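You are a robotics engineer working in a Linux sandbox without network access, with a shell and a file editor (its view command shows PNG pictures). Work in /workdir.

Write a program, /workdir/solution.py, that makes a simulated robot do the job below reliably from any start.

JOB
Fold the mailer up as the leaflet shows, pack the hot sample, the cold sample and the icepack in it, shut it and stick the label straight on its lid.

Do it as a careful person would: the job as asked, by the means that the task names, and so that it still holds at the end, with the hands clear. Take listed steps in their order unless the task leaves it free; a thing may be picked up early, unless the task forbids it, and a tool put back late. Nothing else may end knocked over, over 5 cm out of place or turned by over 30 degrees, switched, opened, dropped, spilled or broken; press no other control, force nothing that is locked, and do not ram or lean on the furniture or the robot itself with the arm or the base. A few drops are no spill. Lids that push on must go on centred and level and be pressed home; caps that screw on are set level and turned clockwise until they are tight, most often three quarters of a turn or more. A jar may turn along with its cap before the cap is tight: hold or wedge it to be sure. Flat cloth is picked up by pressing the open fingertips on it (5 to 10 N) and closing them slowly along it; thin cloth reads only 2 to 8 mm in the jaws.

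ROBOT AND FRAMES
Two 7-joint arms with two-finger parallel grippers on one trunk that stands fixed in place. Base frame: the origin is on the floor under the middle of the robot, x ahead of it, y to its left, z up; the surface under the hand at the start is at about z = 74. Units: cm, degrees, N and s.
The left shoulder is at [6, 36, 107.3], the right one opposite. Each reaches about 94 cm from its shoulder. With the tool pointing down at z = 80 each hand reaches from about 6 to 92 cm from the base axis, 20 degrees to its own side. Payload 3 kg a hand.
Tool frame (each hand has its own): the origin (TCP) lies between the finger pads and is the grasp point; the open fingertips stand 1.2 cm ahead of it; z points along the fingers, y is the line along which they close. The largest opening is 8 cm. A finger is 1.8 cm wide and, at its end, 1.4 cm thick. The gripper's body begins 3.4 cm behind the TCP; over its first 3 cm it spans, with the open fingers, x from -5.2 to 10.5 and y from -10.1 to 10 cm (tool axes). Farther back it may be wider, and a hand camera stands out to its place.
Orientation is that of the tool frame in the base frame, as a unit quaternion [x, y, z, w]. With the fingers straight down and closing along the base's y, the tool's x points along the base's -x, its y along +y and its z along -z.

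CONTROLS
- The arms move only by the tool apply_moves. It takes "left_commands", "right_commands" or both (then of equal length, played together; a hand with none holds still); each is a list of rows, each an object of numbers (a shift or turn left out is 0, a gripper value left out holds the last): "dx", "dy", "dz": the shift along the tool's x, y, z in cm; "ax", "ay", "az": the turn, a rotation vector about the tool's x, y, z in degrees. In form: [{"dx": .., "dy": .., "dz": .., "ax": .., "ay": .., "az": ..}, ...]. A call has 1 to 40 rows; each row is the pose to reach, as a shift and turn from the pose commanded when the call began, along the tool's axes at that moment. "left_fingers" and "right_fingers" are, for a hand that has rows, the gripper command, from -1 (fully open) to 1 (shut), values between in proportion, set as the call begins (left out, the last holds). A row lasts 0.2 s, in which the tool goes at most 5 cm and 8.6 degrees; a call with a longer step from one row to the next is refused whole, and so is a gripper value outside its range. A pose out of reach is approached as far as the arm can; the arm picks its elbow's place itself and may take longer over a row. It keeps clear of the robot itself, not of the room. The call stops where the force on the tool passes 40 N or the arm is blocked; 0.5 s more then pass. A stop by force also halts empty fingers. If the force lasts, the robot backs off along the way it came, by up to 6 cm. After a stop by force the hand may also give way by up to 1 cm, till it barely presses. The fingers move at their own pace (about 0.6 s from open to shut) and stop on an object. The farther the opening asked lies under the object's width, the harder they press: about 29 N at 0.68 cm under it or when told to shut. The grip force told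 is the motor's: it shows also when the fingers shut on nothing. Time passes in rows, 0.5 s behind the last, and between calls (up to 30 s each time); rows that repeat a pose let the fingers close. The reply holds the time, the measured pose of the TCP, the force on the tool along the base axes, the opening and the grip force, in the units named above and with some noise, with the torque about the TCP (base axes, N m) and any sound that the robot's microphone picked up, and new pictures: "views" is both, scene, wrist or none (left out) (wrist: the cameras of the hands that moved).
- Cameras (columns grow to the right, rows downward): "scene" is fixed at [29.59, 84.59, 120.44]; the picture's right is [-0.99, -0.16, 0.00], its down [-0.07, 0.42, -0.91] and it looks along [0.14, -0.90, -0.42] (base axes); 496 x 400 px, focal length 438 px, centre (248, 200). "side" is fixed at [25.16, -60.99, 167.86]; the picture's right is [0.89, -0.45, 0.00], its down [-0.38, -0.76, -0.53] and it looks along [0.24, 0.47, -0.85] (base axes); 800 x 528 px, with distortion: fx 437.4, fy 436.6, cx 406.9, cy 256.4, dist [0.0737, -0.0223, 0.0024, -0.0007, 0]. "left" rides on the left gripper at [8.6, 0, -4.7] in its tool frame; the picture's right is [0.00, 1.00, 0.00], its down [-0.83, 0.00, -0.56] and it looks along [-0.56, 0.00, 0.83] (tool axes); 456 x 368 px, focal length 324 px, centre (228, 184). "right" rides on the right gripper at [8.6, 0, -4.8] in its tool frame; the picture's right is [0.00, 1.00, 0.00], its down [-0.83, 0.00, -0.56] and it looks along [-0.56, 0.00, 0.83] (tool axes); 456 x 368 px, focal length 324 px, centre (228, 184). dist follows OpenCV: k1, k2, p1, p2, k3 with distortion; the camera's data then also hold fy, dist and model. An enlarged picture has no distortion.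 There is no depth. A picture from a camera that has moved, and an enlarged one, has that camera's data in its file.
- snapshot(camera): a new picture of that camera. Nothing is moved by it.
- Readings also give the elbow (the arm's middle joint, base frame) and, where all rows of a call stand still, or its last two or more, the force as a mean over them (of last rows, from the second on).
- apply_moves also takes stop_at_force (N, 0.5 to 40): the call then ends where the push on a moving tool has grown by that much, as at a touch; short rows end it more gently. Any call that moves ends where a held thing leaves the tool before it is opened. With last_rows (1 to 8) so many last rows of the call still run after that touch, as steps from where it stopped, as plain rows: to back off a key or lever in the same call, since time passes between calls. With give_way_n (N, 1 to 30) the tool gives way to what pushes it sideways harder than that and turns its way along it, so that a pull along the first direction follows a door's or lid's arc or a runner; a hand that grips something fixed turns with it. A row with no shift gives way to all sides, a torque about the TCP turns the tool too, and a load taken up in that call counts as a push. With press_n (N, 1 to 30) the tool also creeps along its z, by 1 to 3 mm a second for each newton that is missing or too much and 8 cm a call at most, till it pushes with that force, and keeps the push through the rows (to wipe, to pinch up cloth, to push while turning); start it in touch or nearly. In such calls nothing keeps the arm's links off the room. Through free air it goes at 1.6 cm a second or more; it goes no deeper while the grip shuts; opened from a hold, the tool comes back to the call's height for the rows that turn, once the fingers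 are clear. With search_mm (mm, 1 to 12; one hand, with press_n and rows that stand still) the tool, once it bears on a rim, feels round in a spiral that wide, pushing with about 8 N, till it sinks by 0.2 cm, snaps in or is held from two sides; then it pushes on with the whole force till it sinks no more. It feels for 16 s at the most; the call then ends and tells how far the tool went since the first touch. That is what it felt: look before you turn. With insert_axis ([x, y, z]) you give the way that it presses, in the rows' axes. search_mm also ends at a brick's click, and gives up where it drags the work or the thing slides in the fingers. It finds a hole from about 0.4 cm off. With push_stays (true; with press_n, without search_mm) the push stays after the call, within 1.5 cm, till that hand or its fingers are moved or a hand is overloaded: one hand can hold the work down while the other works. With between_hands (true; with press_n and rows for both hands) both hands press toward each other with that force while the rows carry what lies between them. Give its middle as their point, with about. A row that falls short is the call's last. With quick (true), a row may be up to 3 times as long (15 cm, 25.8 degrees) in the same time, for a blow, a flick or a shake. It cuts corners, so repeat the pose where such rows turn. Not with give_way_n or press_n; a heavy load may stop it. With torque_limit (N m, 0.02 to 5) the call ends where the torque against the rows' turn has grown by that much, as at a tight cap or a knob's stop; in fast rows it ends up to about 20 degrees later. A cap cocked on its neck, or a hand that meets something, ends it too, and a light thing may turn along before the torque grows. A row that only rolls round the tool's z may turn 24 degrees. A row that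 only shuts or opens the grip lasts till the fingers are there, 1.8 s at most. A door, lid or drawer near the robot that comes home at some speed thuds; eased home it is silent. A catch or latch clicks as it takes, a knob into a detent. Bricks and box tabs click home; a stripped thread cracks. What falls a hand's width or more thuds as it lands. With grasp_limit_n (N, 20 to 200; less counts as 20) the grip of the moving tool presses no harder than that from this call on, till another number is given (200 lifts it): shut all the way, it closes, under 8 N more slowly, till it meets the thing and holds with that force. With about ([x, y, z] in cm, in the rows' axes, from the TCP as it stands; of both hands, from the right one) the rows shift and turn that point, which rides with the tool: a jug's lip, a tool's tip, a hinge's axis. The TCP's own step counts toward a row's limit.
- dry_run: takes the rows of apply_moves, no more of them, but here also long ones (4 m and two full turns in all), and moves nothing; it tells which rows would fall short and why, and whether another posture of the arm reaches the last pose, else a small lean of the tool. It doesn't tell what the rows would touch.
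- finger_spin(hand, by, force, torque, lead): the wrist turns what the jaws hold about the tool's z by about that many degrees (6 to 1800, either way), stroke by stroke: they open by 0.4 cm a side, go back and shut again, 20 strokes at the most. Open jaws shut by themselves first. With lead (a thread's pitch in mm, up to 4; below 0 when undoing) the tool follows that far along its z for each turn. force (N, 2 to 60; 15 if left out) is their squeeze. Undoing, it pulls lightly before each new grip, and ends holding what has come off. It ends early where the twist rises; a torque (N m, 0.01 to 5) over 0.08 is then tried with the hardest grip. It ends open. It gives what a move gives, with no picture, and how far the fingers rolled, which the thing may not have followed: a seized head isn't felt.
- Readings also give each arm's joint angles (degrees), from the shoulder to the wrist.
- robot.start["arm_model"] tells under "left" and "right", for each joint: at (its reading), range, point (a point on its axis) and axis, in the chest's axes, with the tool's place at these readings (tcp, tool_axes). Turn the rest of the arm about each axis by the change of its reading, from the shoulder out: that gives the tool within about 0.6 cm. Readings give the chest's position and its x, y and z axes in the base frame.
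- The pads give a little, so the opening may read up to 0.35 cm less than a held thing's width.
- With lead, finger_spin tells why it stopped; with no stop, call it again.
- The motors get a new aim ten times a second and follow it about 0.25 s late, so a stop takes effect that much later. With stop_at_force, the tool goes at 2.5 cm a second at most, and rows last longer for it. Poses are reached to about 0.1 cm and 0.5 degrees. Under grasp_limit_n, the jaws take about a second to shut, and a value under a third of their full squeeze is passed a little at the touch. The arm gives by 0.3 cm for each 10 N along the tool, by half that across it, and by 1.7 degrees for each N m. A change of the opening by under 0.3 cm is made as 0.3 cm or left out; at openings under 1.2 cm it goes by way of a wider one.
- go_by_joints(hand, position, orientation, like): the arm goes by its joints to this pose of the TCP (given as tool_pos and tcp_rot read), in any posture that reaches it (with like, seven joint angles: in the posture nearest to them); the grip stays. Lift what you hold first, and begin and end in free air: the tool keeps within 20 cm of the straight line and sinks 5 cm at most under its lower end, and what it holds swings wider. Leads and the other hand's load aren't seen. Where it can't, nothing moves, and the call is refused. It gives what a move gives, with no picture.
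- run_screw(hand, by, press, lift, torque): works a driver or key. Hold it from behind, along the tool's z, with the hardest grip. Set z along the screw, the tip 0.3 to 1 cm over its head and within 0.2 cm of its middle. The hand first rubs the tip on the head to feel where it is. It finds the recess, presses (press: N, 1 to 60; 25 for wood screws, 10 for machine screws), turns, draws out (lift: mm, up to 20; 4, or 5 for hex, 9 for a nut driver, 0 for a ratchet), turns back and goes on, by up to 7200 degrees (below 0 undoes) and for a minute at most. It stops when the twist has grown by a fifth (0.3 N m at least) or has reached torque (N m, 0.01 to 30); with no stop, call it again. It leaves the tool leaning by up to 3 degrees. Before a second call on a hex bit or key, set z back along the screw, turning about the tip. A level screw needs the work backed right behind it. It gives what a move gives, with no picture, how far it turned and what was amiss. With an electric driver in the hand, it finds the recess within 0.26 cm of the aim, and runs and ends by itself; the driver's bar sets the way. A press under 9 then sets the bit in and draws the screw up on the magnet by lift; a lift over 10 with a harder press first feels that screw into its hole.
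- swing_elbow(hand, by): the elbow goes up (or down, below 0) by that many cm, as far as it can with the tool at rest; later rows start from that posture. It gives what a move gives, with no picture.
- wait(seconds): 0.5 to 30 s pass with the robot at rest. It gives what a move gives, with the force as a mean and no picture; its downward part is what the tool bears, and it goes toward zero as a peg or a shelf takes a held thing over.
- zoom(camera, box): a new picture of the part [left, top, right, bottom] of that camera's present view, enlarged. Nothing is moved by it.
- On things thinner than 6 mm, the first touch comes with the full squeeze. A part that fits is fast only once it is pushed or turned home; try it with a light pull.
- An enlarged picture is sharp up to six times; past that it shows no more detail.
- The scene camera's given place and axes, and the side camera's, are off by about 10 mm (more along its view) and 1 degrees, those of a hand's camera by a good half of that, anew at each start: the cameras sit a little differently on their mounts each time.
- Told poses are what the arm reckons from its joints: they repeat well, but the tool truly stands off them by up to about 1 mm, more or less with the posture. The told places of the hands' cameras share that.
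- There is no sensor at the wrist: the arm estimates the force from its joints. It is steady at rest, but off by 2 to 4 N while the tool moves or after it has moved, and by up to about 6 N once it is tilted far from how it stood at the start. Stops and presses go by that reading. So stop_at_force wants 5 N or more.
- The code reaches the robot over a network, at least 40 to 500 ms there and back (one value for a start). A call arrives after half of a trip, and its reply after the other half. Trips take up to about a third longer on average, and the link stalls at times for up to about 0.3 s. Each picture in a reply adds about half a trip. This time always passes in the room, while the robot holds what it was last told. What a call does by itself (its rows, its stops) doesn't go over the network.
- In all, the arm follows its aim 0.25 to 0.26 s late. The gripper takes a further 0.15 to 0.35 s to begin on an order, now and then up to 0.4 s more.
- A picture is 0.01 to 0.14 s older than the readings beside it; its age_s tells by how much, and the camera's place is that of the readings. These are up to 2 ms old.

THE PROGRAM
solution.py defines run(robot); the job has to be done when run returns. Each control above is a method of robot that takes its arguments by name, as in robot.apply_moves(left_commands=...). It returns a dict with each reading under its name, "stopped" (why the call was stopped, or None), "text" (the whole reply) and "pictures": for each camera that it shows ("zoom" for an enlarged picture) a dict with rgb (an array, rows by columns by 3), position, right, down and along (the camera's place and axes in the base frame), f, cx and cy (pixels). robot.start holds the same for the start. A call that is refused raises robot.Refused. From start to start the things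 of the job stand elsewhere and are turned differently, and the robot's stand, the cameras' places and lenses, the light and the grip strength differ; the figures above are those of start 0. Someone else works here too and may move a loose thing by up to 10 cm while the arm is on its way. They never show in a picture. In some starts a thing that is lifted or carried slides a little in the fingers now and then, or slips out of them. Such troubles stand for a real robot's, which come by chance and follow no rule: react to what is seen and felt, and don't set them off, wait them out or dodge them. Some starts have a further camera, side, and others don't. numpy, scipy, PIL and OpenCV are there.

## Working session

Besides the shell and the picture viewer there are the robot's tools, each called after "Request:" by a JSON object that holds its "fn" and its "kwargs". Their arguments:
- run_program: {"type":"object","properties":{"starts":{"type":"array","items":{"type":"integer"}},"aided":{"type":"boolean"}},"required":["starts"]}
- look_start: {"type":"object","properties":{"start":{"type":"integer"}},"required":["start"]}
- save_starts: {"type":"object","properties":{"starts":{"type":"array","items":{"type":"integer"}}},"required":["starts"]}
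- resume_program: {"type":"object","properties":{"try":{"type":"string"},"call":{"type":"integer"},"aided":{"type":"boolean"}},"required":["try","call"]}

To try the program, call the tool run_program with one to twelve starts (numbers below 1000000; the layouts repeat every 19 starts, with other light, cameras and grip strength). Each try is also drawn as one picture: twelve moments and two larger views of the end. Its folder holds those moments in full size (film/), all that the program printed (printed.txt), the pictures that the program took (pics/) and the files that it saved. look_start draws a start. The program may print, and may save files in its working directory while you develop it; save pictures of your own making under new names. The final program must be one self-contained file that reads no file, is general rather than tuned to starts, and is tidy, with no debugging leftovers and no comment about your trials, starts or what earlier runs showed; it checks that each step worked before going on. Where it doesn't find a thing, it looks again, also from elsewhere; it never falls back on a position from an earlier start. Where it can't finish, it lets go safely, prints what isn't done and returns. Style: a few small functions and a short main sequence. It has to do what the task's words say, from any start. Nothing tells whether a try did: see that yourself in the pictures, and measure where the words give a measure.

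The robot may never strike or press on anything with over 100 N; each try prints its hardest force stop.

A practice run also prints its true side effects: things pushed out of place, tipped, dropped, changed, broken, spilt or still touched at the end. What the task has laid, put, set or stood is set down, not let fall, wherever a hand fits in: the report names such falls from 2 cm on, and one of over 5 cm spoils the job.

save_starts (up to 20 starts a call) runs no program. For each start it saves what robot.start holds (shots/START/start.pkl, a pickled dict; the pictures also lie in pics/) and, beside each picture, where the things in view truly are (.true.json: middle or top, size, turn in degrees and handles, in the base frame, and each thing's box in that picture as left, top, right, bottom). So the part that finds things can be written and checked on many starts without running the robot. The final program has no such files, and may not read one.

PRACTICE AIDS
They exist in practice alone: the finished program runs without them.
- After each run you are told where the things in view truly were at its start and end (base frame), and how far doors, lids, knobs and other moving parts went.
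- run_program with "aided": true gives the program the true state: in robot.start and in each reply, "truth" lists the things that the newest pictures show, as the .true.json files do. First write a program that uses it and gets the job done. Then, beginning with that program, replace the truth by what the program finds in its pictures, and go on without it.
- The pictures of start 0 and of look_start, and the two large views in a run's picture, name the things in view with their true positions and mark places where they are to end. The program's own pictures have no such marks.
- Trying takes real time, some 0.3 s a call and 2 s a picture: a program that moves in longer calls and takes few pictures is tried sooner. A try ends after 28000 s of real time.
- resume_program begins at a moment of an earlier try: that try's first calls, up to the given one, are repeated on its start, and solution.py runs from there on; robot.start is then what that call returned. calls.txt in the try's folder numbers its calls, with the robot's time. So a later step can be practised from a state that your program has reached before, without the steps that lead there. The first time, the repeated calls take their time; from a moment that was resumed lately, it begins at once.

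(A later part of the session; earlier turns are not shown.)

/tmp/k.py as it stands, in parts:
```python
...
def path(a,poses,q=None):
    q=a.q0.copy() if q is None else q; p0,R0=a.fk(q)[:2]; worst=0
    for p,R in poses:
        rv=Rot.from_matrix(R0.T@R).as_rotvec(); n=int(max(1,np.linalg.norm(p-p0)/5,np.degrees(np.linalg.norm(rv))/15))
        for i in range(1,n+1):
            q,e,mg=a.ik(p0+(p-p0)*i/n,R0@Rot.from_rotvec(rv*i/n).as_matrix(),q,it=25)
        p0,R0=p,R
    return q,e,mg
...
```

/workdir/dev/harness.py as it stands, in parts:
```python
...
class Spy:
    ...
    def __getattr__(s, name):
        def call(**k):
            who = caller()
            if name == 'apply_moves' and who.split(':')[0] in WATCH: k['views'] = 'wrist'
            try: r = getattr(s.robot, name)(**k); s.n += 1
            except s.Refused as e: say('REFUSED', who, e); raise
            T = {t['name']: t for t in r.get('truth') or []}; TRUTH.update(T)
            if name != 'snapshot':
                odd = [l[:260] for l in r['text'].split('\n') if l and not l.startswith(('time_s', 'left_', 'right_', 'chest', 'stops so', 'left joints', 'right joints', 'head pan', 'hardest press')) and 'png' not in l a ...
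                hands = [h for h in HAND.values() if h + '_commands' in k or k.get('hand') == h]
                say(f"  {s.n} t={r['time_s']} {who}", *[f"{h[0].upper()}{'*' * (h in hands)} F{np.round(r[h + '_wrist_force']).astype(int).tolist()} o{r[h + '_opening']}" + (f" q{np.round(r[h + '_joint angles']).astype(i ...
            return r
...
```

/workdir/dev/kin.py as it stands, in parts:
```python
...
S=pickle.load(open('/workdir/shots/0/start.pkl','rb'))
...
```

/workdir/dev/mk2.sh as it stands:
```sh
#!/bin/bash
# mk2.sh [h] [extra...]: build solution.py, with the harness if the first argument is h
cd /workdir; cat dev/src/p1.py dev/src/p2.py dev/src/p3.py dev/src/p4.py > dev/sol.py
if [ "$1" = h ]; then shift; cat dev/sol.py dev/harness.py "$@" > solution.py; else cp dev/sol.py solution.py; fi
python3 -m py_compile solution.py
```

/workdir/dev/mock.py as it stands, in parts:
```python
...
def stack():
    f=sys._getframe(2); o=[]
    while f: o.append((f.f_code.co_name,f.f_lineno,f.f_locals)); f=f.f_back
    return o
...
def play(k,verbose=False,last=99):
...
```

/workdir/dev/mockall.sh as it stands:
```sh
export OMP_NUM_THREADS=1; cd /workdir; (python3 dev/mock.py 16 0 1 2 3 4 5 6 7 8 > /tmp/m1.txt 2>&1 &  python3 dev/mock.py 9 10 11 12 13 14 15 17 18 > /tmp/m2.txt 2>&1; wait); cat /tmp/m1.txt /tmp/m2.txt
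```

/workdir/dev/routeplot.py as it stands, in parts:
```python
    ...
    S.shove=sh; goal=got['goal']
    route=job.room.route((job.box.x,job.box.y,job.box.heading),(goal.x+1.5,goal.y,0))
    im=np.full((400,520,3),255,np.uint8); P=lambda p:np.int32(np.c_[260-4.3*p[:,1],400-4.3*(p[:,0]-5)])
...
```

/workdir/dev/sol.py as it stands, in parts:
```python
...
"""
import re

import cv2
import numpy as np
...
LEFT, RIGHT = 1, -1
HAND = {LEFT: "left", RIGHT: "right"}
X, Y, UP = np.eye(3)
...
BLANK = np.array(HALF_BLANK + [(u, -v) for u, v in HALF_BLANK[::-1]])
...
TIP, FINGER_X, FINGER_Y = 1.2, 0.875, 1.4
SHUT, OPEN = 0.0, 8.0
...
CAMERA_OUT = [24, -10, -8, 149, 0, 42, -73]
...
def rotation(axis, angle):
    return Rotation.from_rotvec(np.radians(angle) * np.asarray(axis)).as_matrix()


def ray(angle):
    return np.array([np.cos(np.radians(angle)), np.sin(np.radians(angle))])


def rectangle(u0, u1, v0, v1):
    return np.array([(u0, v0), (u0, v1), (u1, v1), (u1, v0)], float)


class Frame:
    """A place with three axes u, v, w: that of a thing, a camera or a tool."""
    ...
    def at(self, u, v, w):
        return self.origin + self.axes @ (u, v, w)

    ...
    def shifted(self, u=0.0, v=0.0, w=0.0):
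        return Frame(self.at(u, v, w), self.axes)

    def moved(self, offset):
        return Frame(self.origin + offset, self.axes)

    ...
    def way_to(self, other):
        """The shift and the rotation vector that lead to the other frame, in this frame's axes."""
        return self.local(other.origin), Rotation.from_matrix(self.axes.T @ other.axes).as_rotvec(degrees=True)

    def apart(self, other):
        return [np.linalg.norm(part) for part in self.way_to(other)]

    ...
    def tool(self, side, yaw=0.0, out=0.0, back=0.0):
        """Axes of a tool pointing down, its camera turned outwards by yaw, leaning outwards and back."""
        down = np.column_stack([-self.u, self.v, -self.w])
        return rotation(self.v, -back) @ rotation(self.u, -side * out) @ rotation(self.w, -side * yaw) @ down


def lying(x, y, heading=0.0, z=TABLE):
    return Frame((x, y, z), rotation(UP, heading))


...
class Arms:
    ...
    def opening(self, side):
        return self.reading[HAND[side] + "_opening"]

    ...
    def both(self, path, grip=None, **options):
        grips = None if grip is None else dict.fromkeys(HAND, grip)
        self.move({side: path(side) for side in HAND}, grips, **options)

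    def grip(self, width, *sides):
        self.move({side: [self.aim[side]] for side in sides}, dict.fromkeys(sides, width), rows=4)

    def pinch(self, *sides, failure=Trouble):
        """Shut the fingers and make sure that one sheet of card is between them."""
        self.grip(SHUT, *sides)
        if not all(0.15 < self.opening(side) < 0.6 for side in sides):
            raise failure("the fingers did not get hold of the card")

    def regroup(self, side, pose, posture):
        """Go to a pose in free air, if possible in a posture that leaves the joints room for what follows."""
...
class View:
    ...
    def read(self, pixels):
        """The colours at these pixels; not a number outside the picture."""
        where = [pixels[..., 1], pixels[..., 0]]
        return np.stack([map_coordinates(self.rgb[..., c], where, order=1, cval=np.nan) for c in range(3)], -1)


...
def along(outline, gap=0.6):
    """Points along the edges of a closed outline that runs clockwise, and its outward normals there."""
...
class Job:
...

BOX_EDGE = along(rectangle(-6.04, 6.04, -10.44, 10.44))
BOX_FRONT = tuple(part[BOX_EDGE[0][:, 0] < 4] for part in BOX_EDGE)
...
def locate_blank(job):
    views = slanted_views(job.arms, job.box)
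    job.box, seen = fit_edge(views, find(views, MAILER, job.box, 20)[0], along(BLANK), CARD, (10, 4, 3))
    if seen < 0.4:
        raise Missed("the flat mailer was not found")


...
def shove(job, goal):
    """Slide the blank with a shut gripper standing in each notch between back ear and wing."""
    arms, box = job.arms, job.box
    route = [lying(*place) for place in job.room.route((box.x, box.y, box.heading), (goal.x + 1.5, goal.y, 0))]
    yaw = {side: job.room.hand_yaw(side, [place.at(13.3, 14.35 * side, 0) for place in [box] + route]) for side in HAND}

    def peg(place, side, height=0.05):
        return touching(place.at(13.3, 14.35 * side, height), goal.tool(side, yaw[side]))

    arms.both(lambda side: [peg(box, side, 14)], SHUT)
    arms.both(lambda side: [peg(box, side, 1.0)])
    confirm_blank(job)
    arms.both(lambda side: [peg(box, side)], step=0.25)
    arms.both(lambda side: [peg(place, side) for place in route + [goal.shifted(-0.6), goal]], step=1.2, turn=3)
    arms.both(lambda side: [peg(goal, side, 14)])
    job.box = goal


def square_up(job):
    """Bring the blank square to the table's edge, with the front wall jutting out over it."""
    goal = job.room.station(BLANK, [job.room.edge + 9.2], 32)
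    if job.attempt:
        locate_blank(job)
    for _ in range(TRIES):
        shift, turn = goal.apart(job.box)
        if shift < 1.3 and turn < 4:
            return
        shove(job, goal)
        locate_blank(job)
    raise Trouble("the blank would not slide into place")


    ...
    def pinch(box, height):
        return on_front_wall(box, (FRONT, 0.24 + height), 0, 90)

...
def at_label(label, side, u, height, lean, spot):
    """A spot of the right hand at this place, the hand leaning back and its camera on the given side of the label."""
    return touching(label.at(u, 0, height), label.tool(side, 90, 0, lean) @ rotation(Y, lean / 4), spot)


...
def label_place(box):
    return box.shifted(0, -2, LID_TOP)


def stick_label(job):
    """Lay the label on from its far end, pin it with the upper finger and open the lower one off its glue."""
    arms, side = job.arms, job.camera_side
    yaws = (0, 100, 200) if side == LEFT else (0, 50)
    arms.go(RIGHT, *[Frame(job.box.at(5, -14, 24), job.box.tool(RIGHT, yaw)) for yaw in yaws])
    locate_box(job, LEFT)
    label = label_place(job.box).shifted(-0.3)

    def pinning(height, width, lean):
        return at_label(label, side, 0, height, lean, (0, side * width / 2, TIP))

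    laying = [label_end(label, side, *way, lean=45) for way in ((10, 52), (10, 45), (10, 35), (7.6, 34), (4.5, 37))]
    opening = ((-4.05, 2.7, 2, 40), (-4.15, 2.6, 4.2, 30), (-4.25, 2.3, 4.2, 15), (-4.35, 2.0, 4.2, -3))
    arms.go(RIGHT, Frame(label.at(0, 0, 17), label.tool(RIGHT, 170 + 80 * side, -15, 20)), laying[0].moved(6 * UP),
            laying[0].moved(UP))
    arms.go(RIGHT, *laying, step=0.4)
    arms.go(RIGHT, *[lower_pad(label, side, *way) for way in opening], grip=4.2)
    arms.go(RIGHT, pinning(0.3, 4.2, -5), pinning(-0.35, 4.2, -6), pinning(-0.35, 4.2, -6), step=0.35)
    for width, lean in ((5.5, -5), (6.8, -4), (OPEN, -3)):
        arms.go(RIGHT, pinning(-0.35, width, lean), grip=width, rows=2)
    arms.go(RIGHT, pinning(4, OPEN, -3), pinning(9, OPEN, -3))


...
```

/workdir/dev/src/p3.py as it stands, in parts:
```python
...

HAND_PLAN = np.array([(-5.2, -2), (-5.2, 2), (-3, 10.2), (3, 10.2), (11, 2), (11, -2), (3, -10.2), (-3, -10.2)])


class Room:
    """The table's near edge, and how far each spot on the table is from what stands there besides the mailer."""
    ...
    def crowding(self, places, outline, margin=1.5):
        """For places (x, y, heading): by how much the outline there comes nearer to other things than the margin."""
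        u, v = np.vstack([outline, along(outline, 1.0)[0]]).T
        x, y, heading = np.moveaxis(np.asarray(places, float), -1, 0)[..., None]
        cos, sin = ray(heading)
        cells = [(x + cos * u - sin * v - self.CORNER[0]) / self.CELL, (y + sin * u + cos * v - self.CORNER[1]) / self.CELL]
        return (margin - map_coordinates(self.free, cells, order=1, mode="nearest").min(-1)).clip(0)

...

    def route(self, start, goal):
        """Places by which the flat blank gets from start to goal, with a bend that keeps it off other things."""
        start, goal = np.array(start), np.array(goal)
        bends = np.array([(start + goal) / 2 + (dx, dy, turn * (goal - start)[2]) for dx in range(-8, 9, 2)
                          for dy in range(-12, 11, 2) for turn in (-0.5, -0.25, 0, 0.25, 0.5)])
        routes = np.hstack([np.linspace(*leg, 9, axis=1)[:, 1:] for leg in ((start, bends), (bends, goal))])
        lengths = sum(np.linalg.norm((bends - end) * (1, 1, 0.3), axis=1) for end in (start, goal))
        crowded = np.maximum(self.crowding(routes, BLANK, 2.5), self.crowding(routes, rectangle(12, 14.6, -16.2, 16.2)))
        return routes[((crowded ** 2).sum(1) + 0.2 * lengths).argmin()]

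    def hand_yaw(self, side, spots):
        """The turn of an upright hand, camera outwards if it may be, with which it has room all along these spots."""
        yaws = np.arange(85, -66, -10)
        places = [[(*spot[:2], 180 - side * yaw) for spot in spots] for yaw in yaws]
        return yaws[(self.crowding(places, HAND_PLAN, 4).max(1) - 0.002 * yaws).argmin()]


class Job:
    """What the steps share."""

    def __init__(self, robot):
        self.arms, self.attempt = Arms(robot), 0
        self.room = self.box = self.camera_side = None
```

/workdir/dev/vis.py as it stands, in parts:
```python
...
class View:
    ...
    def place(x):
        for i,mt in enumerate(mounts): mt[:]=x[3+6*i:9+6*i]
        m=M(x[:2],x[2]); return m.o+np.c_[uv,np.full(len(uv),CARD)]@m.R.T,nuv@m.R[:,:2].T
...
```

View /tmp/m.jpg

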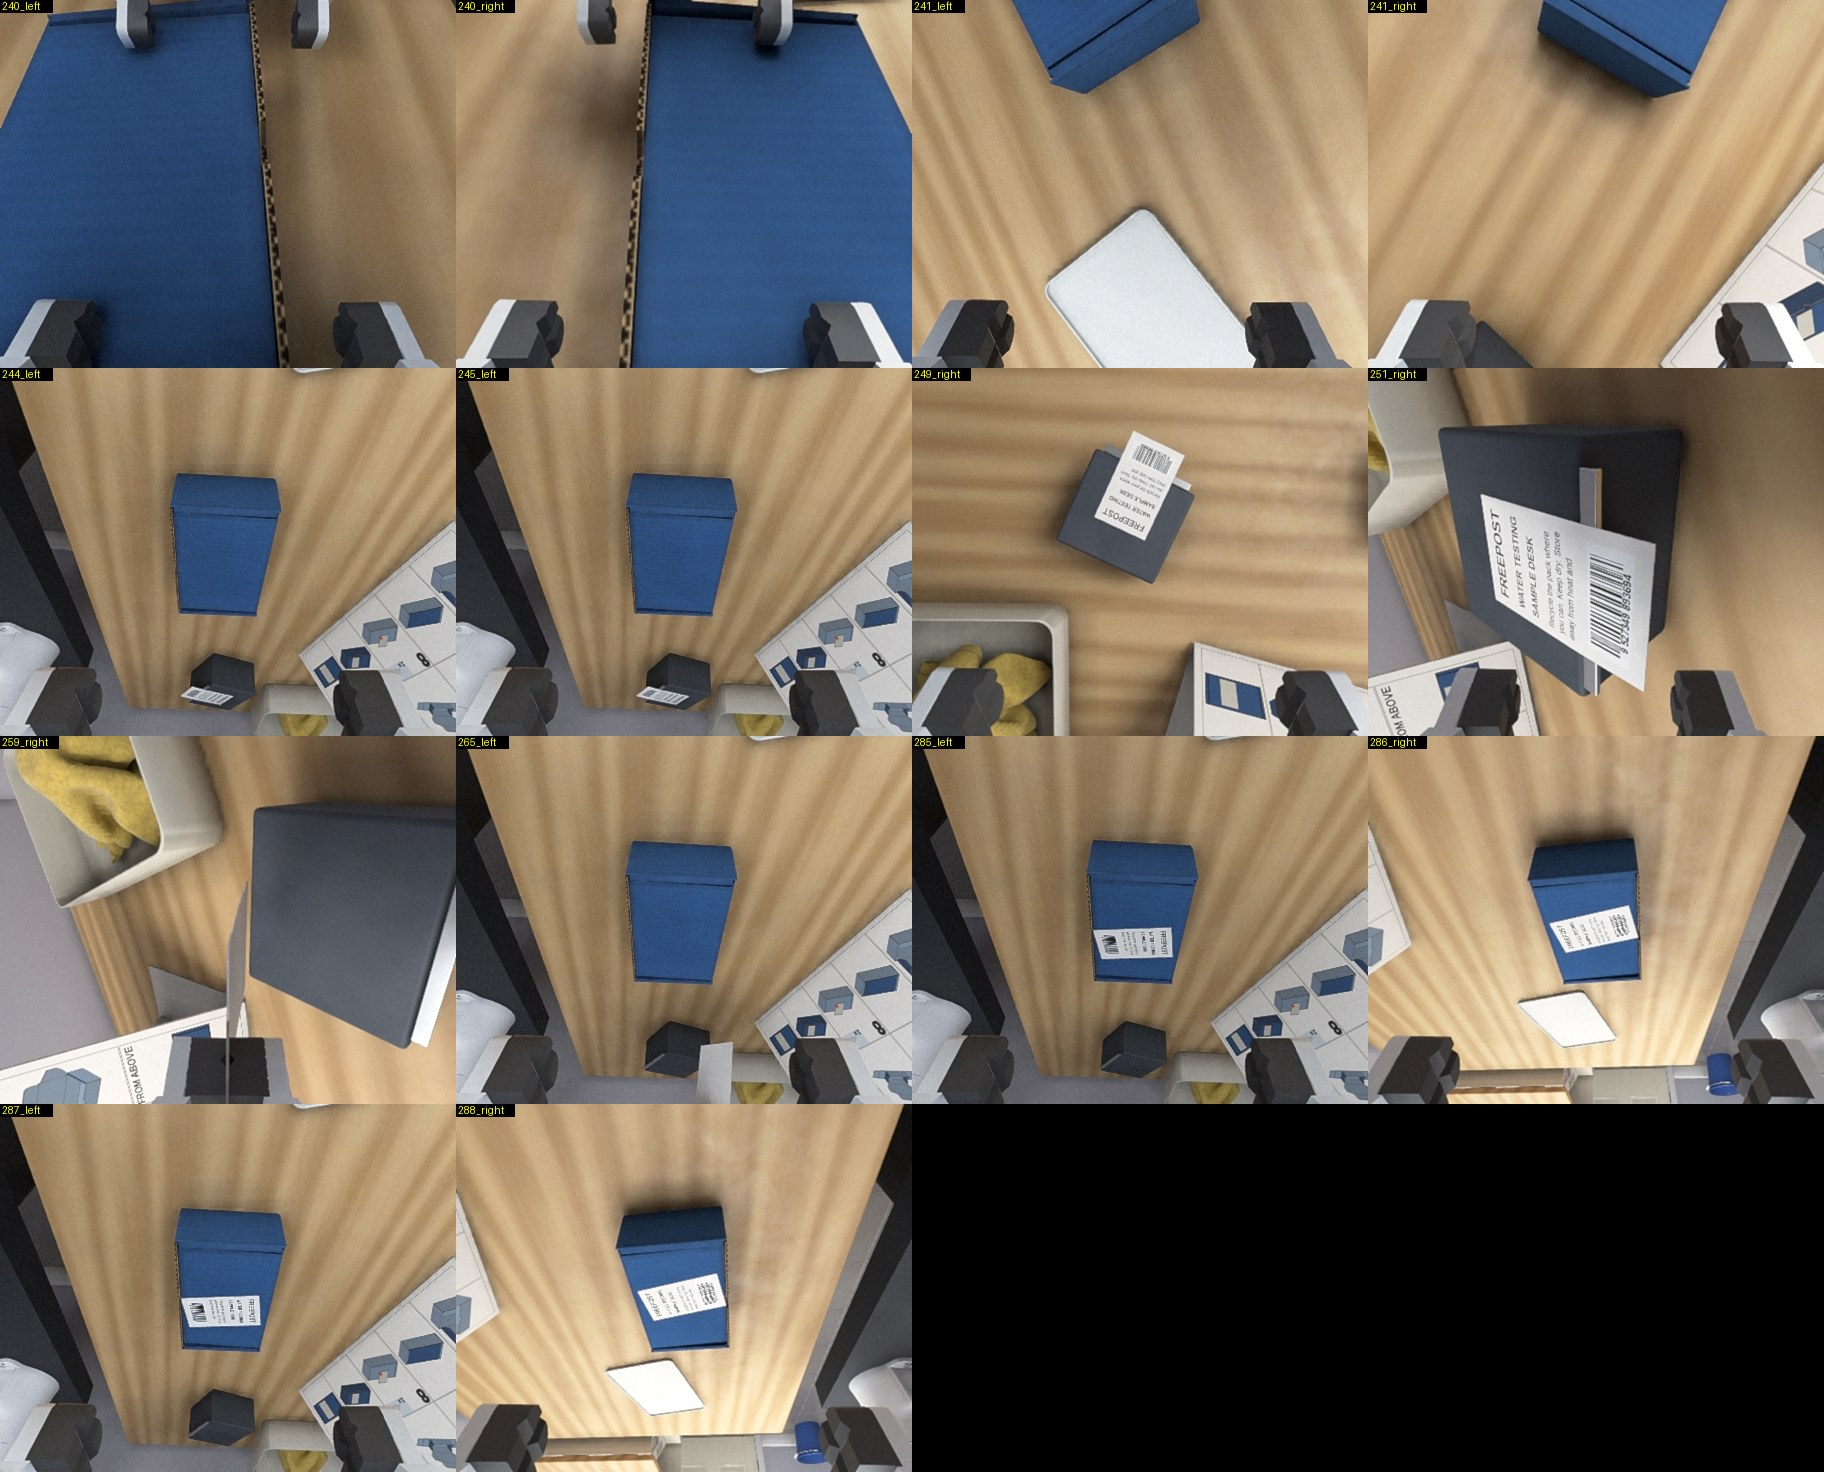

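```bash
cd /workdir; for s in 16 12; do sed -n '/STEP 6/,$p' runs/096_start$s/log.txt | grep -E "fit |find |STEP" | cut -c1-220| sed -E 's/\(np.float.*//'; done
```

```text
STEP 6 stand the box up call=122 t=231.6 box[0.  0.4 0.3] 0.0 tilt2 B=89 F=90 Low=90 Lwt=85 Rfe=90 Riw=96 Row=90 Rwt=83 
STEP 7 crease the tuck flap call=133 t=253.9 box[0.  0.6 0.1] 0.0 tilt0 F=90 Lbe=90 Liw=94 Low=90 Lwt=85 lid=-18 tuck=60 
   find hot sample [56.53 29.85 13.  ] 0.74 err[ 0.03 -0.05  1.  ]
   find hot sample [56.36 29.79 13.  ] 0.82 err[-0.14 -0.11  1.  ]
   fit [46.39  0.68  0.4 ] 0.87 err[0.39 0.08 0.4 ]
STEP 8 pack the hot sample call=148 t=275.6 box[-0.4 -0.1  0.1] -0.4 tilt0 F=90 Lbe=90 Lfe=90 Liw=94 Low=90 Lwt=85 lid=-18 hot[ 0.4 -5.2  1.1]/-0/0 
   find cold sample [54.57 37.03 14.  ] 0.68 err[-0.03 -0.07 -1.  ]
   find cold sample [54.47 36.98 15.  ] 0.81 err[-0.13 -0.12  0.  ]
   fit [46.41  0.69  0.48] 0.97 err[0.41 0.09 0.48]
STEP 9 pack the cold sample call=163 t=297.8 box[-0.4 -0.1  0.1] -0.5 tilt0 Lbe=90 Lfe=90 Liw=94 Low=90 Lwt=85 lid=-18 tuck=60 hot[ 0.3 -5.4  1.1]/-0/0 col[0.3 0.  1.1]/-0/0 
   find icepack [52.61 44.3  18.  ] 0.89 err[-0.09 -0.1   0.  ]
   find icepack [52.55 44.24 17.  ] 0.91 err[-0.15 -0.16 -1.  ]
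   fit [46.4   0.68  0.42] 1.0 err[0.4  0.08 0.42]
STEP 10 pack the icepack call=178 t=319.2 box[-0.4 -0.1  0.1] -0.4 tilt0 Lbe=90 Lfe=90 Liw=94 Low=90 Lwt=85 lid=-18 tuck=60 hot[ 0.4 -5.4  1.1]/-0/0 col[ 0.4 -0.5  1.1]/-0/0 ice[0.4 5.1 1.1]/1/0 
   fit [46.37  0.65  0.5 ] 1.0 err[0.37 0.05 0.5 ]
STEP 11 crease the wings call=194 t=352.8 box[-0.1 -0.1  0.2] 0.5 tilt0 B=90 Liw=94 Lwing=172 Lwt=85 lid=-20 Rbe=90 Riw=96 Rwing=172 Rwt=83 tuck=60 hot[ 0.6 -5.4  1.2]/-1/0 col[ 0.6 -0.5  1.2]/0/0 ice[0.7 5.2 1.2]/0/0 (n
   fit [46.21  0.44  1.75] 1.0 err[ 0.21 -0.06 -0.25]
STEP 12 shut the lid call=213 t=387.5 box[-0.2  0.1  0.1] 0.2 tilt0 B=91 F=89 Lwing=101 Low=90 Lwt=85 lid=90 Riw=96 Rwing=101 Row=90 Rwt=83 tuck=89 col[-0.  -0.4  1.1]/0/0 
   find label [ 46.07 -41.23 155.  ] 0.9 err[-0.13 -0.03  0.  ]
   find label [ 46.45 -41.3  -25.  ] 0.88 err[ 0.25 -0.1   0.  ]
STEP 13 peel off the label call=228 t=410.4  B=91 F=89 Lwing=101 Low=90 Lwt=85 lid=90 Riw=96 Row=90 Rwt=83 tuck=89 
   fit [46.21  0.42  1.81] 1.0 err[ 0.21 -0.08 -0.19]
STEP 14 stick the label on call=240 t=433.1  B=91 F=89 Lwing=101 Low=90 Lwt=85 lid=91 Riw=96 Row=90 Rwt=83 tuck=88 lab[-0.  -1.1  6.4]/-81/2 
   fit [46.82  0.63  2.01] 0.91 err[0.82 0.13 0.01]
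   find label [46.26 -0.74 12.01] 0.9 err[-0.04 -0.04  1.01]
STEP 15 press the label on call=254 t=450.2  B=91 F=89 Liw=94 Lwing=101 Low=90 Lwt=85 lid=91 Riw=96 Rwing=101 Row=90 Rwt=83 tuck=88 lab[-0.6 -1.3  6.4]/-81/2 
STEP 6 stand the box up call=123 t=233.1 box[0.  0.4 0.5] -1.0 tilt2 B=89 F=91 Lfe=90 Low=90 Lwt=83 Rfe=90 Riw=96 Rwt=83 
STEP 7 crease the tuck flap call=134 t=256.2 box[0.  0.4 0.1] -1.0 tilt0 F=90 Lbe=90 Liw=97 Low=90 Lwt=83 lid=-19 tuck=60 
   find hot sample [  48.69   26.75 -118.  ] 0.78 err[-0.31 -0.15 -1.  ]
   find hot sample [  48.97   27.24 -118.  ] 0.84 err[-0.03  0.34 -1.  ]
   fit [46.35 -2.81 -0.08] 0.72 err[0.35 0.29 0.92]
STEP 8 pack the hot sample call=149 t=281.7 box[-0.3 -0.3  0.1] -0.9 tilt0 Lbe=90 Lfe=90 Liw=97 Low=90 Lwt=83 lid=-19 tuck=60 hot[ 0.4 -5.4  1.1]/0/0 
   find cold sample [  55.55   23.65 -117.  ] 0.85 err[-0.35 -0.15 -3.  ]
   find cold sample [  55.81   24.03 -114.  ] 0.82 err[-0.09  0.23 -0.  ]
   fit [46.3  -2.81  0.03] 0.75 err[0.3  0.29 1.03]
STEP 9 pack the cold sample call=164 t=307.3 box[-0.3 -0.3  0.1] -1.0 tilt0 Lbe=90 Lfe=90 Liw=97 Low=90 Lwt=83 lid=-19 tuck=60 hot[ 0.4 -5.6  1.1]/1/0 col[ 0.1 -0.1  1.1]/-0/0 
   find icepack [62.17 20.77 67.  ] 0.7 err[-0.53  0.17 -2.  ]
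   find icepack [62.54 20.96 69.  ] 0.93 err[-0.16  0.36  0.  ]
   fit [46.31 -2.8  -0.02] 0.74 err[0.31 0.3  0.98]
STEP 10 pack the icepack call=179 t=330.5 box[-0.3 -0.3  0.1] -1.0 tilt0 Lbe=90 Lfe=90 Liw=97 Low=90 Lwt=83 lid=-18 tuck=60 hot[ 0.4 -5.6  1.1]/1/0 col[ 0.2 -0.7  1.1]/0/0 ice[0.2 5.  1.1]/-1/0 
   fit [46.29 -2.81 -0.03] 0.75 err[0.29 0.29 0.97]
STEP 11 crease the wings call=196 t=364.4 box[-0.2  0.7  0.2] 0.0 tilt0 B=90 Lbe=90 Lwing=172 Lwt=83 lid=-20 Riw=96 Rwing=172 Row=90 Rwt=83 tuck=60 hot[ 0.5 -4.3  1.2]/-1/0 col[0.3 0.7 1.2]/0/0 ice[0.2 6.3 1.2]/0/0 (np.f
   fit [46.8  -1.76  0.32] 1.0 err[0.2  0.34 0.32]
STEP 12 shut the lid call=216 t=400.3  B=91 F=89 Lwing=102 Low=90 Lwt=83 lid=91 Riw=96 Rwing=101 Row=90 Rwt=83 tuck=89 
   find label [ 58.9  -52.03  25.  ] 0.96 err[0.1  0.07 0.  ]
   find label [ 58.6  -52.03  25.  ] 0.98 err[-0.2   0.07  0.  ]
STEP 13 peel off the label call=231 t=423.2  B=91 F=89 Lwing=102 Low=90 Lwt=83 lid=91 Riw=96 Row=90 Rwt=83 tuck=89 
   fit [46.79 -1.79  0.31] 1.0 err[0.19 0.31 0.31]
STEP 14 stick the label on call=243 t=450.0  B=91 F=89 Lwing=101 Low=90 Lwt=83 lid=91 Riw=96 Row=90 Rwt=83 tuck=88 lab[-0.3 -1.9  6.4]/-91/2 
   fit [46.95 -1.76 -0.4 ] 0.74 err[ 0.35  0.34 -0.4 ]
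   find label [46.54 -3.43  0.6 ] 0.87 err[-0.06  0.27  1.6 ]
STEP 15 press the label on call=258 t=469.8  B=91 F=89 Liw=96 Lwing=101 Low=90 Lwt=83 lid=91 Riw=96 Rwing=101 Row=90 Rwt=83 tuck=88 lab[-0.3 -1.9  6.4]/-91/2 
```

```bash
cd /workdir; python3 - <<'E'
def sub(p,a,b,n=1):
    s=open(p).read(); assert s.count(a)>=1,(p,a); open(p,'w').write(s.replace(a,b))
p1,p2,p3,p4=[f'dev/src/p{i}.py' for i in (1,2,3,4)]
sub(p3,'''        routes = np.hstack(''','''        bends = bends[bends[:, 0] > self.edge + 8.5]
        routes = np.hstack(''')
sub(p1,'''    def pinch(self, *sides, failure=Trouble):
        """Shut the fingers and make sure that one sheet of card is between them."""
        self.grip(SHUT, *sides)
        if not all(0.15 < self.opening(side) < 0.6 for side in sides):''','''    def pinch(self, *sides, failure=Trouble):
        """Shut the fingers and make sure that card is between them, be it a little aslant."""
        self.grip(SHUT, *sides)
        if not all(0.15 < self.opening(side) < 1.1 for side in sides):''')
sub(p4,'along(rectangle(-6.04, 6.04, -10.44, 10.44))','along(rectangle(-5.78, 6.04, -10.44, 10.44))')
sub(p4,'''    def peg(place, side, height=0.05):''','''    def peg(place, side, height=0.08):''')
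sub(p4,'''    arms.both(lambda side: [peg(box, side)], step=0.25)
    arms.both(lambda side: [peg(place, side) for place in route + [goal.shifted(-0.6), goal]], step=1.2, turn=3)
    arms.both(lambda side: [peg(goal, side, 14)])
    job.box = goal
''','''    with suppress(Trouble):
        arms.both(lambda side: [peg(box, side, 0.4), peg(box, side, 0.2), peg(box, side)], step=0.15)
        arms.both(lambda side: [peg(place, side) for place in route + [goal.shifted(-0.6), goal]], step=0.5)
    arms.both(lambda side: [arms.aim[side].moved(14 * UP)])
    job.box = goal
''')
sub(p1,'import re\n','import re\nfrom contextlib import suppress\n')
sub(p4,'''        shift, turn = goal.apart(job.box)
        if shift < 1.3 and turn < 4:
            return''','''        shift, turn = goal.way_to(job.box)
        if -2 < shift[0] < 1.3 and abs(shift[1]) < 2 and abs(turn[2]) < 4:
            return''')
sub(p4,'''    if job.attempt:
        locate_blank(job)
''','''    if job.attempt:
        job.arms.regroup(LEFT, Frame(job.box.at(0, 20, 25), job.box.tool(LEFT, 85)), CAMERA_OUT)
        locate_blank(job)
''')
sub(p4,'label.tool(side, 90, 0, lean) @ rotation(Y, lean / 4), spot)','label.tool(side, 90, 0, lean) @ rotation(Y, 11), spot)')
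sub(p4,'label = label_place(job.box).shifted(-0.3)','label = label_place(job.box)')
sub(p4,'''at_label(label, side, 0, height, lean, (0, side * width / 2, TIP))''','''at_label(label, side, 0, height + 0.15, lean, (0, side * width / 2, TIP))''')
h='dev/harness.py'
sub(h,'''o{r[h + '_opening']}" +''','''o{r[h + '_opening']}/{r[h + '_gripper_force']:.0f}" +''')
E
dev/mk2.sh; bash dev/mockall.sh
```

```text
16: edge 23/23.0 [(32, 0.0), (42, 0.0), (42, 0.0), (32, -4.0), (46, 0.0)] t=424 calls=189 flapgap [9.  2.2 2.2 8.8] shovegap 4.6>5.5 | 5 jointR 1.6 swing_flap_over:766 q4 
0: edge 23/23.0 [(32, -0.5), (42, -5.0), (42, -5.0), (32, -3.5), (46, -0.5)] t=451 calls=190 flapgap [1.6 0.6 0.6 2.2] shovegap 0.3>0.8 | 5 jointR 1.8 swing_flap_over:766 q4; 9 elbowL -0.1 pack:863; 10 jointL 1.8 pack:868 q4; 10 reachL -0.6 pack:862; 14 jointR 0.0 stick_label:1066 q7 
1: edge 33/33.0 [(42, -8.0), (40, -5.0), (42, -8.0), (35, -6.0), (46, -3.5)] t=434 calls=190 flapgap [1.5 0.5 1.  1.3] shovegap 4.0>0.6 | 1 feeder -0.3 shove:559; 1 reachL -0.9 raise_walls:622; 2 reachR -0.4 fold_front_ear:689 
2: edge 23/23.0 [(32, -1.0), (42, -4.0), (42, -4.0), (32, -4.0), (46, 0.0)] t=450 calls=190 flapgap [1.9 1.3 1.3 3.9] shovegap 6.5>1.5 | 5 jointR 1.6 swing_flap_over:766 q4; 10 reachL -1.0 pack:862; 14 jointR 0.0 stick_label:1066 q7 
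3: edge 33/33.0 [(42, 0.0), (42, 2.0), (42, 0.0), (35, 0.0), (46, 0.0)] t=437 calls=190 flapgap [4.9 2.7 4.7 5.8] shovegap 2.6>2.3 |  
4: edge 23/23.0 [(32, -0.0), (42, 7.5), (42, 0.0), (32, -1.0), (46, 0.0)] t=445 calls=190 flapgap [11.9  1.7  8.9 12.1] shovegap 0.3>0.8 | 9 elbowL -0.7 pack:863 
5: edge 33/33.0 [(42, -3.0), (40, 0.0), (40, 0.0), (35, -2.5), (46, 0.0)] t=435 calls=190 flapgap [1.6 1.5 1.5 2.4] shovegap 1.4>0.5 |  
6: edge 33/33.0 [(42, -0.0), (42, 0.0), (42, 0.0), (35, 0.0), (46, 0.0)] t=435 calls=189 flapgap [5.4 5.3 5.3 5.4] shovegap 7.5>5.3 | 14 jointR 0.0 stick_label:1069 q7 
7: edge 28/28.0 [(37, 0.0), (42, 3.0), (42, 0.0), (35, 0.0), (46, 0.0)] t=449 calls=190 flapgap [9.5 3.2 5.6 7.5] shovegap 2.3>3.4 |  
8: edge 23/23.0 [(32, 0.0), (42, 2.0), (42, 0.0), (32, -4.0), (46, 0.0)] t=445 calls=190 flapgap [11.8  6.6  8.5 14.8] shovegap 6.5>7.0 | 5 jointR 1.6 swing_flap_over:766 q4; 14 jointR 0.0 stick_label:1069 q7 
9: edge 23/23.0 [(32, 0.0), (42, 1.5), (42, 0.0), (32, -4.0), (46, 0.0)] t=439 calls=189 flapgap [11.8  4.5  5.2 12.1] shovegap 3.8>4.2 | 5 jointR 1.6 swing_flap_over:766 q4 
10: edge 23/23.0 [(32, -0.0), (42, 3.5), (42, 0.0), (32, -1.5), (46, 0.0)] t=446 calls=190 flapgap [11.7  2.   5.5  9.7] shovegap 4.4>1.5 |  
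11: edge 33/33.0 [(42, 0.0), (42, 0.0), (42, 0.0), (35, 0.0), (46, 0.0)] t=440 calls=190 flapgap [11.8 11.6 11.6 12.9] shovegap 2.6>3.7 | 1 feeder 0.8 shove:559; 10 elbowL -1.1 pack:868 
12: edge 33/33.0 [(42, -6.0), (42, -6.0), (42, -6.0), (35, -4.5), (46, -4.5)] t=450 calls=190 flapgap [1.8 1.5 1.5 1.8] shovegap 5.5>1.2 | 14 jointR 0.0 stick_label:1069 q7 
13: edge 33/33.0 [(42, -0.0), (42, 0.0), (42, 0.0), (35, -3.0), (46, -3.0)] t=441 calls=190 flapgap [2.4 1.8 1.8 3.2] shovegap 3.0>1.2 | 1 tray 0.0 shove:559; 9 elbowL -1.5 pack:863; 10 elbowL -8.7 pack:863 
14: edge 23/23.0 [(32, -2.0), (40, -6.5), (42, -8.5), (32, -4.0), (46, -6.5)] t=443 calls=190 flapgap [0.6 1.6 1.8 1.8] shovegap 0.7>0.6 | 2 jointR 1.6 fold_front_ear:689 q4; 5 jointR 1.6 swing_flap_over:766 q4 
15: edge 28/28.0 [(37, 0.0), (42, 5.0), (42, 0.0), (35, 0.0), (46, 0.0)] t=444 calls=189 flapgap [12.7  5.   8.5 10.4] shovegap 5.6>6.0 | 9 elbowL -5.7 pack:863; 10 elbowL -0.2 pack:863 
17: edge 33/33.0 [(42, -0.0), (42, -0.5), (42, -0.5), (35, -1.0), (46, -2.0)] t=447 calls=189 flapgap [2.1 1.8 1.8 2.4] shovegap 3.2>1.0 | 14 jointR 0.0 stick_label:1069 q7 
18: edge 33/33.0 [(42, -0.0), (42, 0.0), (42, 0.0), (35, 0.0), (46, 0.0)] t=433 calls=190 flapgap [6.5 6.4 6.4 7.5] shovegap 6.2>6.0 |  
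```

```bash
cd /workdir; sed -n '/STEP 13/,/STEP 14/p' runs/096_start12/log.txt | grep -o -E "stick_label:[0-9]+|R\* F[^q]*q[^e]*" | paste - - ; cat > /tmp/t.py <<'E'
import sys; sys.path.insert(0,'/workdir/dev')
import mock, sol as S, numpy as np
hy=S.Room.hand_yaw
def hy2(self,side,spots):
    y=hy(self,side,spots); yaws=np.arange(85,-66,-10)
    places=[[(*spot[:2],180-side*yaw) for spot in spots] for yaw in yaws]
    print('  side',side,'yaw',y,self.crowding(places,S.HAND_PLAN,4).max(1).round(1)); return y
S.Room.hand_yaw=hy2
for k in map(int,sys.argv[1:]):
    m=mock.play(k,False,2); print({k:round(v[0],1) for k,v in m.worst.items() if k[1] in('feeder','tray') and k[0]==1})
E
OMP_NUM_THREADS=1 python3 /tmp/t.py 1 11 13
```

```text
stick_label:1049	R* F[0, 0, 0] o0.03 q[24, -1, 0, 134, 0, 46, -176] 
stick_label:1058	R* F[-4, 1, -1] o0.03 q[36, 9, 2, 140, -128, 20, -114] 
stick_label:1060	R* F[-3, 0, -1] o0.03 q[37, 16, 5, 142, -135, 28, -102] 
stick_label:1061	R* F[-1, 0, 0] o4.18 q[-6, 27, 42, 134, -32, 33, -209] 
stick_label:1062	R* F[0, -2, 8] o4.16 q[-11, 32, 48, 131, -36, 38, -206] 
stick_label:1064	R* F[2, 1, 8] o5.47 q[-14, 32, 51, 132, -40, 38, -203] 
stick_label:1064	R* F[3, 1, 7] o6.82 q[-16, 33, 53, 134, -44, 37, -200] 
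stick_label:1064	R* F[3, 0, 6] o8.0 q[-16, 32, 53, 135, -45, 36, -198] 
stick_label:1065	R* F[-1, 0, 0] o8.0 q[-39, 34, 80, 135, -44, 51, -199] 
  side 1 yaw 5 [9.3 9.5 9.4 8.9 8.2 7.2 5.9 4.4 4.2 4.2 4.4 5.9 7.2 8.2 8.9 9.4]
  side -1 yaw -55 [7.4 7.4 7.7 7.9 8.3 8.1 8.4 8.3 7.6 6.6 5.3 4.8 4.6 4.5 4.4 4.5]
1: edge 33/33.0 [(42, -8.0), (42, -8.0), (42, -8.0), (42, -8.0), (42, -8.0)] t=67 calls=18 flapgap [1.5 0.9 0.9 0.7] shovegap 4.0>0.6 | 1 feeder -0.3 shove:559; 1 reachL -0.9 raise_walls:622 
{(1, 'feeder'): np.float64(-0.3), (1, 'tray'): np.float64(4.6)}
  side 1 yaw 35 [1.2 1.4 1.3 0.9 0.1 0.  0.  0.  0.  0.  0.  0.  0.  0.1 0.9 1.3]
  side -1 yaw -65 [7.5 7.3 6.7 6.3 6.7 7.1 7.2 6.9 7.  7.2 6.9 6.5 6.  5.1 3.6 2.4]
11: edge 33/33.0 [(42, 0.0), (42, 0.0), (42, 0.0), (42, 0.0), (42, 0.0)] t=67 calls=18 flapgap [11.8 11.5 11.5 11.2] shovegap 2.6>3.7 | 1 feeder 0.8 shove:559 
{(1, 'feeder'): np.float64(0.8), (1, 'tray'): np.float64(9.0)}
  side 1 yaw 45 [6.9 6.9 7.  6.6 6.4 6.5 6.5 6.5 6.7 6.7 6.5 6.6 6.6 6.5 6.6 6.5]
  side -1 yaw 15 [4.9 5.1 5.  4.6 3.6 2.6 1.1 0.  0.  0.  0.  1.3 2.6 3.6 4.6 5. ]
13: edge 33/33.0 [(42, -0.0), (42, -0.0), (42, -0.0), (42, -0.0), (42, -0.0)] t=62 calls=18 flapgap [ 2.4  1.7  1.7 -2.8] shovegap 3.0>1.2 | 1 tray 0.0 shove:559 
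{(1, 'feeder'): np.float64(7.1), (1, 'tray'): np.float64(0.0)}
```

```bash
cd /workdir; python3 - <<'E'
def sub(p,a,b,n=1):
    s=open(p).read(); assert s.count(a)>=1,(p,a); open(p,'w').write(s.replace(a,b))
p1,p2,p3,p4=[f'dev/src/p{i}.py' for i in (1,2,3,4)]
s=open(p3).read()
old=s[s.index('    def route(self'):s.index('class Job')]
new='''    def hand_crowding(self, side, routes):
        """For each of the yaws and routes: how crowded, at worst, a hand is that stands in the blank's notch."""
        x, y, heading = np.moveaxis(routes, -1, 0)
        dx, dy = NOTCH[0] * ray(heading) + side * NOTCH[1] * ray(heading + 90)
        places = np.stack(np.broadcast_arrays(x + dx, y + dy, 180 - side * YAWS[:, None, None]), -1)
        return self.crowding(places, HAND_PLAN, 3).max(-1) - 0.002 * YAWS[:, None]

    def route(self, start, goal):
        """A way for the flat blank with one bend that keeps it off other things, and the yaws of the hands on it."""
        start, goal = np.array(start), np.array(goal)
        bends = np.array([(start + goal) / 2 + (dx, dy, turn * (goal - start)[2]) for dx in range(-8, 9, 2)
                          for dy in range(-12, 11, 2) for turn in (-0.5, -0.25, 0, 0.25, 0.5)])
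        bends = bends[bends[:, 0] > self.edge + 8.5]
        routes = np.hstack([np.linspace(*leg, 9, axis=1) for leg in ((start, bends), (bends, goal))])
        lengths = sum(np.linalg.norm((bends - end) * (1, 1, 0.3), axis=1) for end in (start, goal))
        crowded = np.maximum(self.crowding(routes, BLANK, 2.5), self.crowding(routes, FINGERS_PLAN, 2.5))
        hands = {side: self.hand_crowding(side, routes) for side in HAND}
        best = ((crowded ** 2).sum(1) + 2 * hands[RIGHT].min(0).clip(0) ** 2 + 0.2 * lengths).argmin()
        return [lying(*place) for place in routes[best]], {side: YAWS[hands[side][:, best].argmin()] for side in HAND}


'''
s=s.replace(old,new)
s=s.replace('''(3, -10.2), (-3, -10.2)])
''','''(3, -10.2), (-3, -10.2)])
YAWS = np.arange(85, -66, -10)
NOTCH, FINGERS_PLAN = (13.3, 14.35), rectangle(12, 14.6, -16.2, 16.2)
''')
open(p3,'w').write(s)
sub(p4,'''    route = [lying(*place) for place in job.room.route((box.x, box.y, box.heading), (goal.x + 1.5, goal.y, 0))]
    yaw = {side: job.room.hand_yaw(side, [place.at(13.3, 14.35 * side, 0) for place in [box] + route]) for side in HAND}
''','''    route, yaw = job.room.route((box.x, box.y, box.heading), (goal.x + 1.5, goal.y, 0))
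''')
sub(p4,'place.at(13.3, 14.35 * side, height)','place.at(NOTCH[0], NOTCH[1] * side, height)')
sub('dev/mock.py','''route=job.room.route((job.box.x,job.box.y,job.box.heading),(goal.x+1.5,goal.y,0))''','''route=[(f.x,f.y,f.heading) for f in job.room.route((job.box.x,job.box.y,job.box.heading),(goal.x+1.5,goal.y,0))[0][1:]]''')
sub('dev/routeplot.py','''route=job.room.route((job.box.x,job.box.y,job.box.heading),(goal.x+1.5,goal.y,0))''','''route=np.array([(f.x,f.y,f.heading) for f in job.room.route((job.box.x,job.box.y,job.box.heading),(goal.x+1.5,goal.y,0))[0][1:]])''')
E
dev/mk2.sh; cat > /tmp/t.py <<'E'
import sys,time; sys.path.insert(0,'/workdir/dev')
import mock, sol as S, numpy as np
for k in map(int,sys.argv[1:]):
    m=mock.play(k,False,2); print('     ',{k[1]:round(float(v[0]),1) for k,v in m.worst.items() if k[1] in('feeder','tray','leaflet') and k[0]==1})
E
export OMP_NUM_THREADS=1; python3 dev/routeplot.py 1 12 13 14 17 0 5 4 2; python3 /tmp/t.py 1 11 13 0 5 14 4 2 10 12 17| cut -d' ' -f1,2,3,4,5,6,7,8,9,10,11,12,21-
```

```text
1 42.2 -8.0 [ 43.  -8. -27.] [4.  3.6 2.9 2.3 1.8 2.  2.6 2.1 0.8 0.8 0.4 0.7 0.8 0.9 1.  0.9 0.8 0.6 1.5]
12 42.2 -6.0 [ 42. -15.   0.] [ 5.5  6.2  6.9  7.6  8.3  9.1  9.5  9.8 10.2 10.2  9.1  7.9  6.8  5.7  4.6  3.5  2.3  1.2  1.8]
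13 42.2 0.0 [42. -9. 21.] [3.  3.5 4.3 4.2 3.8 3.4 3.4 3.3 3.4 3.4 3.3 3.2 3.1 3.  3.1 3.4 2.7 1.2 2.4]
14 32.2 -2.0 [ 33.  -9. -14.] [0.7 1.4 2.1 2.9 3.6 4.3 5.  5.7 6.4 6.4 5.9 5.4 5.  4.5 4.1 3.4 2.  0.6 0.6]
17 42.2 0.0 [45. -8. 14.] [3.2 3.2 3.3 3.3 3.3 3.3 3.3 3.3 3.4 3.4 4.4 5.4 5.7 4.7 3.7 2.8 1.9 1.  2. ]
0 32.2 -0.5 [33. -8. -7.] [0.3 1.3 2.3 3.1 3.8 4.4 5.  6.1 7.2 7.2 6.4 5.6 4.8 4.  3.2 2.4 1.6 0.8 1.6]
5 42.2 -3.0 [ 44.  -8. -13.] [1.4 1.5 1.7 2.2 2.8 3.4 4.  4.5 5.1 5.1 4.6 4.  3.5 2.9 2.2 1.6 0.9 0.5 1.6]
4 32.2 0.0 [33.  2. 29.] [0.3 0.8 1.5 2.5 3.5 4.5 5.5 6.5 6.5 6.5 6.4 6.1 5.8 5.3 4.8 4.9 5.4 6.3 7.7]
2 32.2 -1.0 [ 33. -14.  -7.] [6.5 6.4 6.4 6.5 6.6 6.9 7.2 7.5 7.4 7.4 8.8 9.7 9.1 7.5 6.  4.5 3.  1.5 1.9]
1: edge 33/33.0 [(42, -8.0), (42, -8.0), (42, -8.0), (42, -8.0), (42, shovegap 4.0>0.4 | 1 reachL -0.9 raise_walls:626 
      {'feeder': 2.4, 'tray': 4.6, 'leaflet': 1.9}
11: edge 33/33.0 [(42, 0.0), (42, 0.0), (42, 0.0), (42, 0.0), (42, shovegap 2.6>3.7 | 1 feeder 0.9 shove:563 
      {'feeder': 0.9, 'tray': 10.2, 'leaflet': 1.9}
13: edge 33/33.0 [(42, -0.0), (42, -0.0), (42, -0.0), (42, -0.0), (42,  1.7 -2.8] shovegap 3.0>1.2 | 1 tray 0.0 shove:563 
      {'feeder': 7.1, 'tray': 0.0, 'leaflet': 1.9}
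0: edge 23/23.0 [(32, -0.5), (32, -0.5), (32, -0.5), (32, -0.5), (32,  1.2 -0.6] shovegap 0.3>0.8 |  
      {'feeder': 5.0, 'tray': 3.9, 'leaflet': 1.9}
5: edge 33/33.0 [(42, -3.0), (42, -3.0), (42, -3.0), (42, -3.0), (42, shovegap 1.4>0.5 |  
      {'feeder': 3.3, 'tray': 4.9, 'leaflet': 1.9}
14: edge 23/23.0 [(32, -2.0), (32, -2.0), (32, -2.0), (32, -2.0), (32,  3.3 -0.1] shovegap 0.7>0.6 |  
      {'feeder': 3.3, 'tray': 3.4, 'leaflet': 1.9}
4: edge 23/23.0 [(32, -0.0), (32, -0.0), (32, -0.0), (32, -0.0), (32, ] shovegap 0.3>0.8 |  
      {'feeder': 1.8, 'tray': 4.4, 'leaflet': 1.9}
2: edge 23/23.0 [(32, -1.0), (32, -1.0), (32, -1.0), (32, -1.0), (32, shovegap 6.5>1.5 |  
      {'feeder': 3.1, 'tray': 5.3, 'leaflet': 1.9}
10: edge 23/23.0 [(32, -0.0), (32, -0.0), (32, -0.0), (32, -0.0), (32,   8.2] shovegap 4.4>1.5 |  
      {'feeder': 4.1, 'tray': 6.0, 'leaflet': 1.9}
12: edge 33/33.0 [(42, -6.0), (42, -6.0), (42, -6.0), (42, -6.0), (42, shovegap 5.5>1.2 |  
      {'feeder': 2.8, 'tray': 5.0, 'leaflet': 1.9}
17: edge 33/33.0 [(42, -0.0), (42, -0.0), (42, -0.0), (42, -0.0), (42,  1.4 -2.3] shovegap 3.2>1.0 |  
      {'feeder': 3.0, 'tray': 1.1, 'leaflet': 1.9}
```

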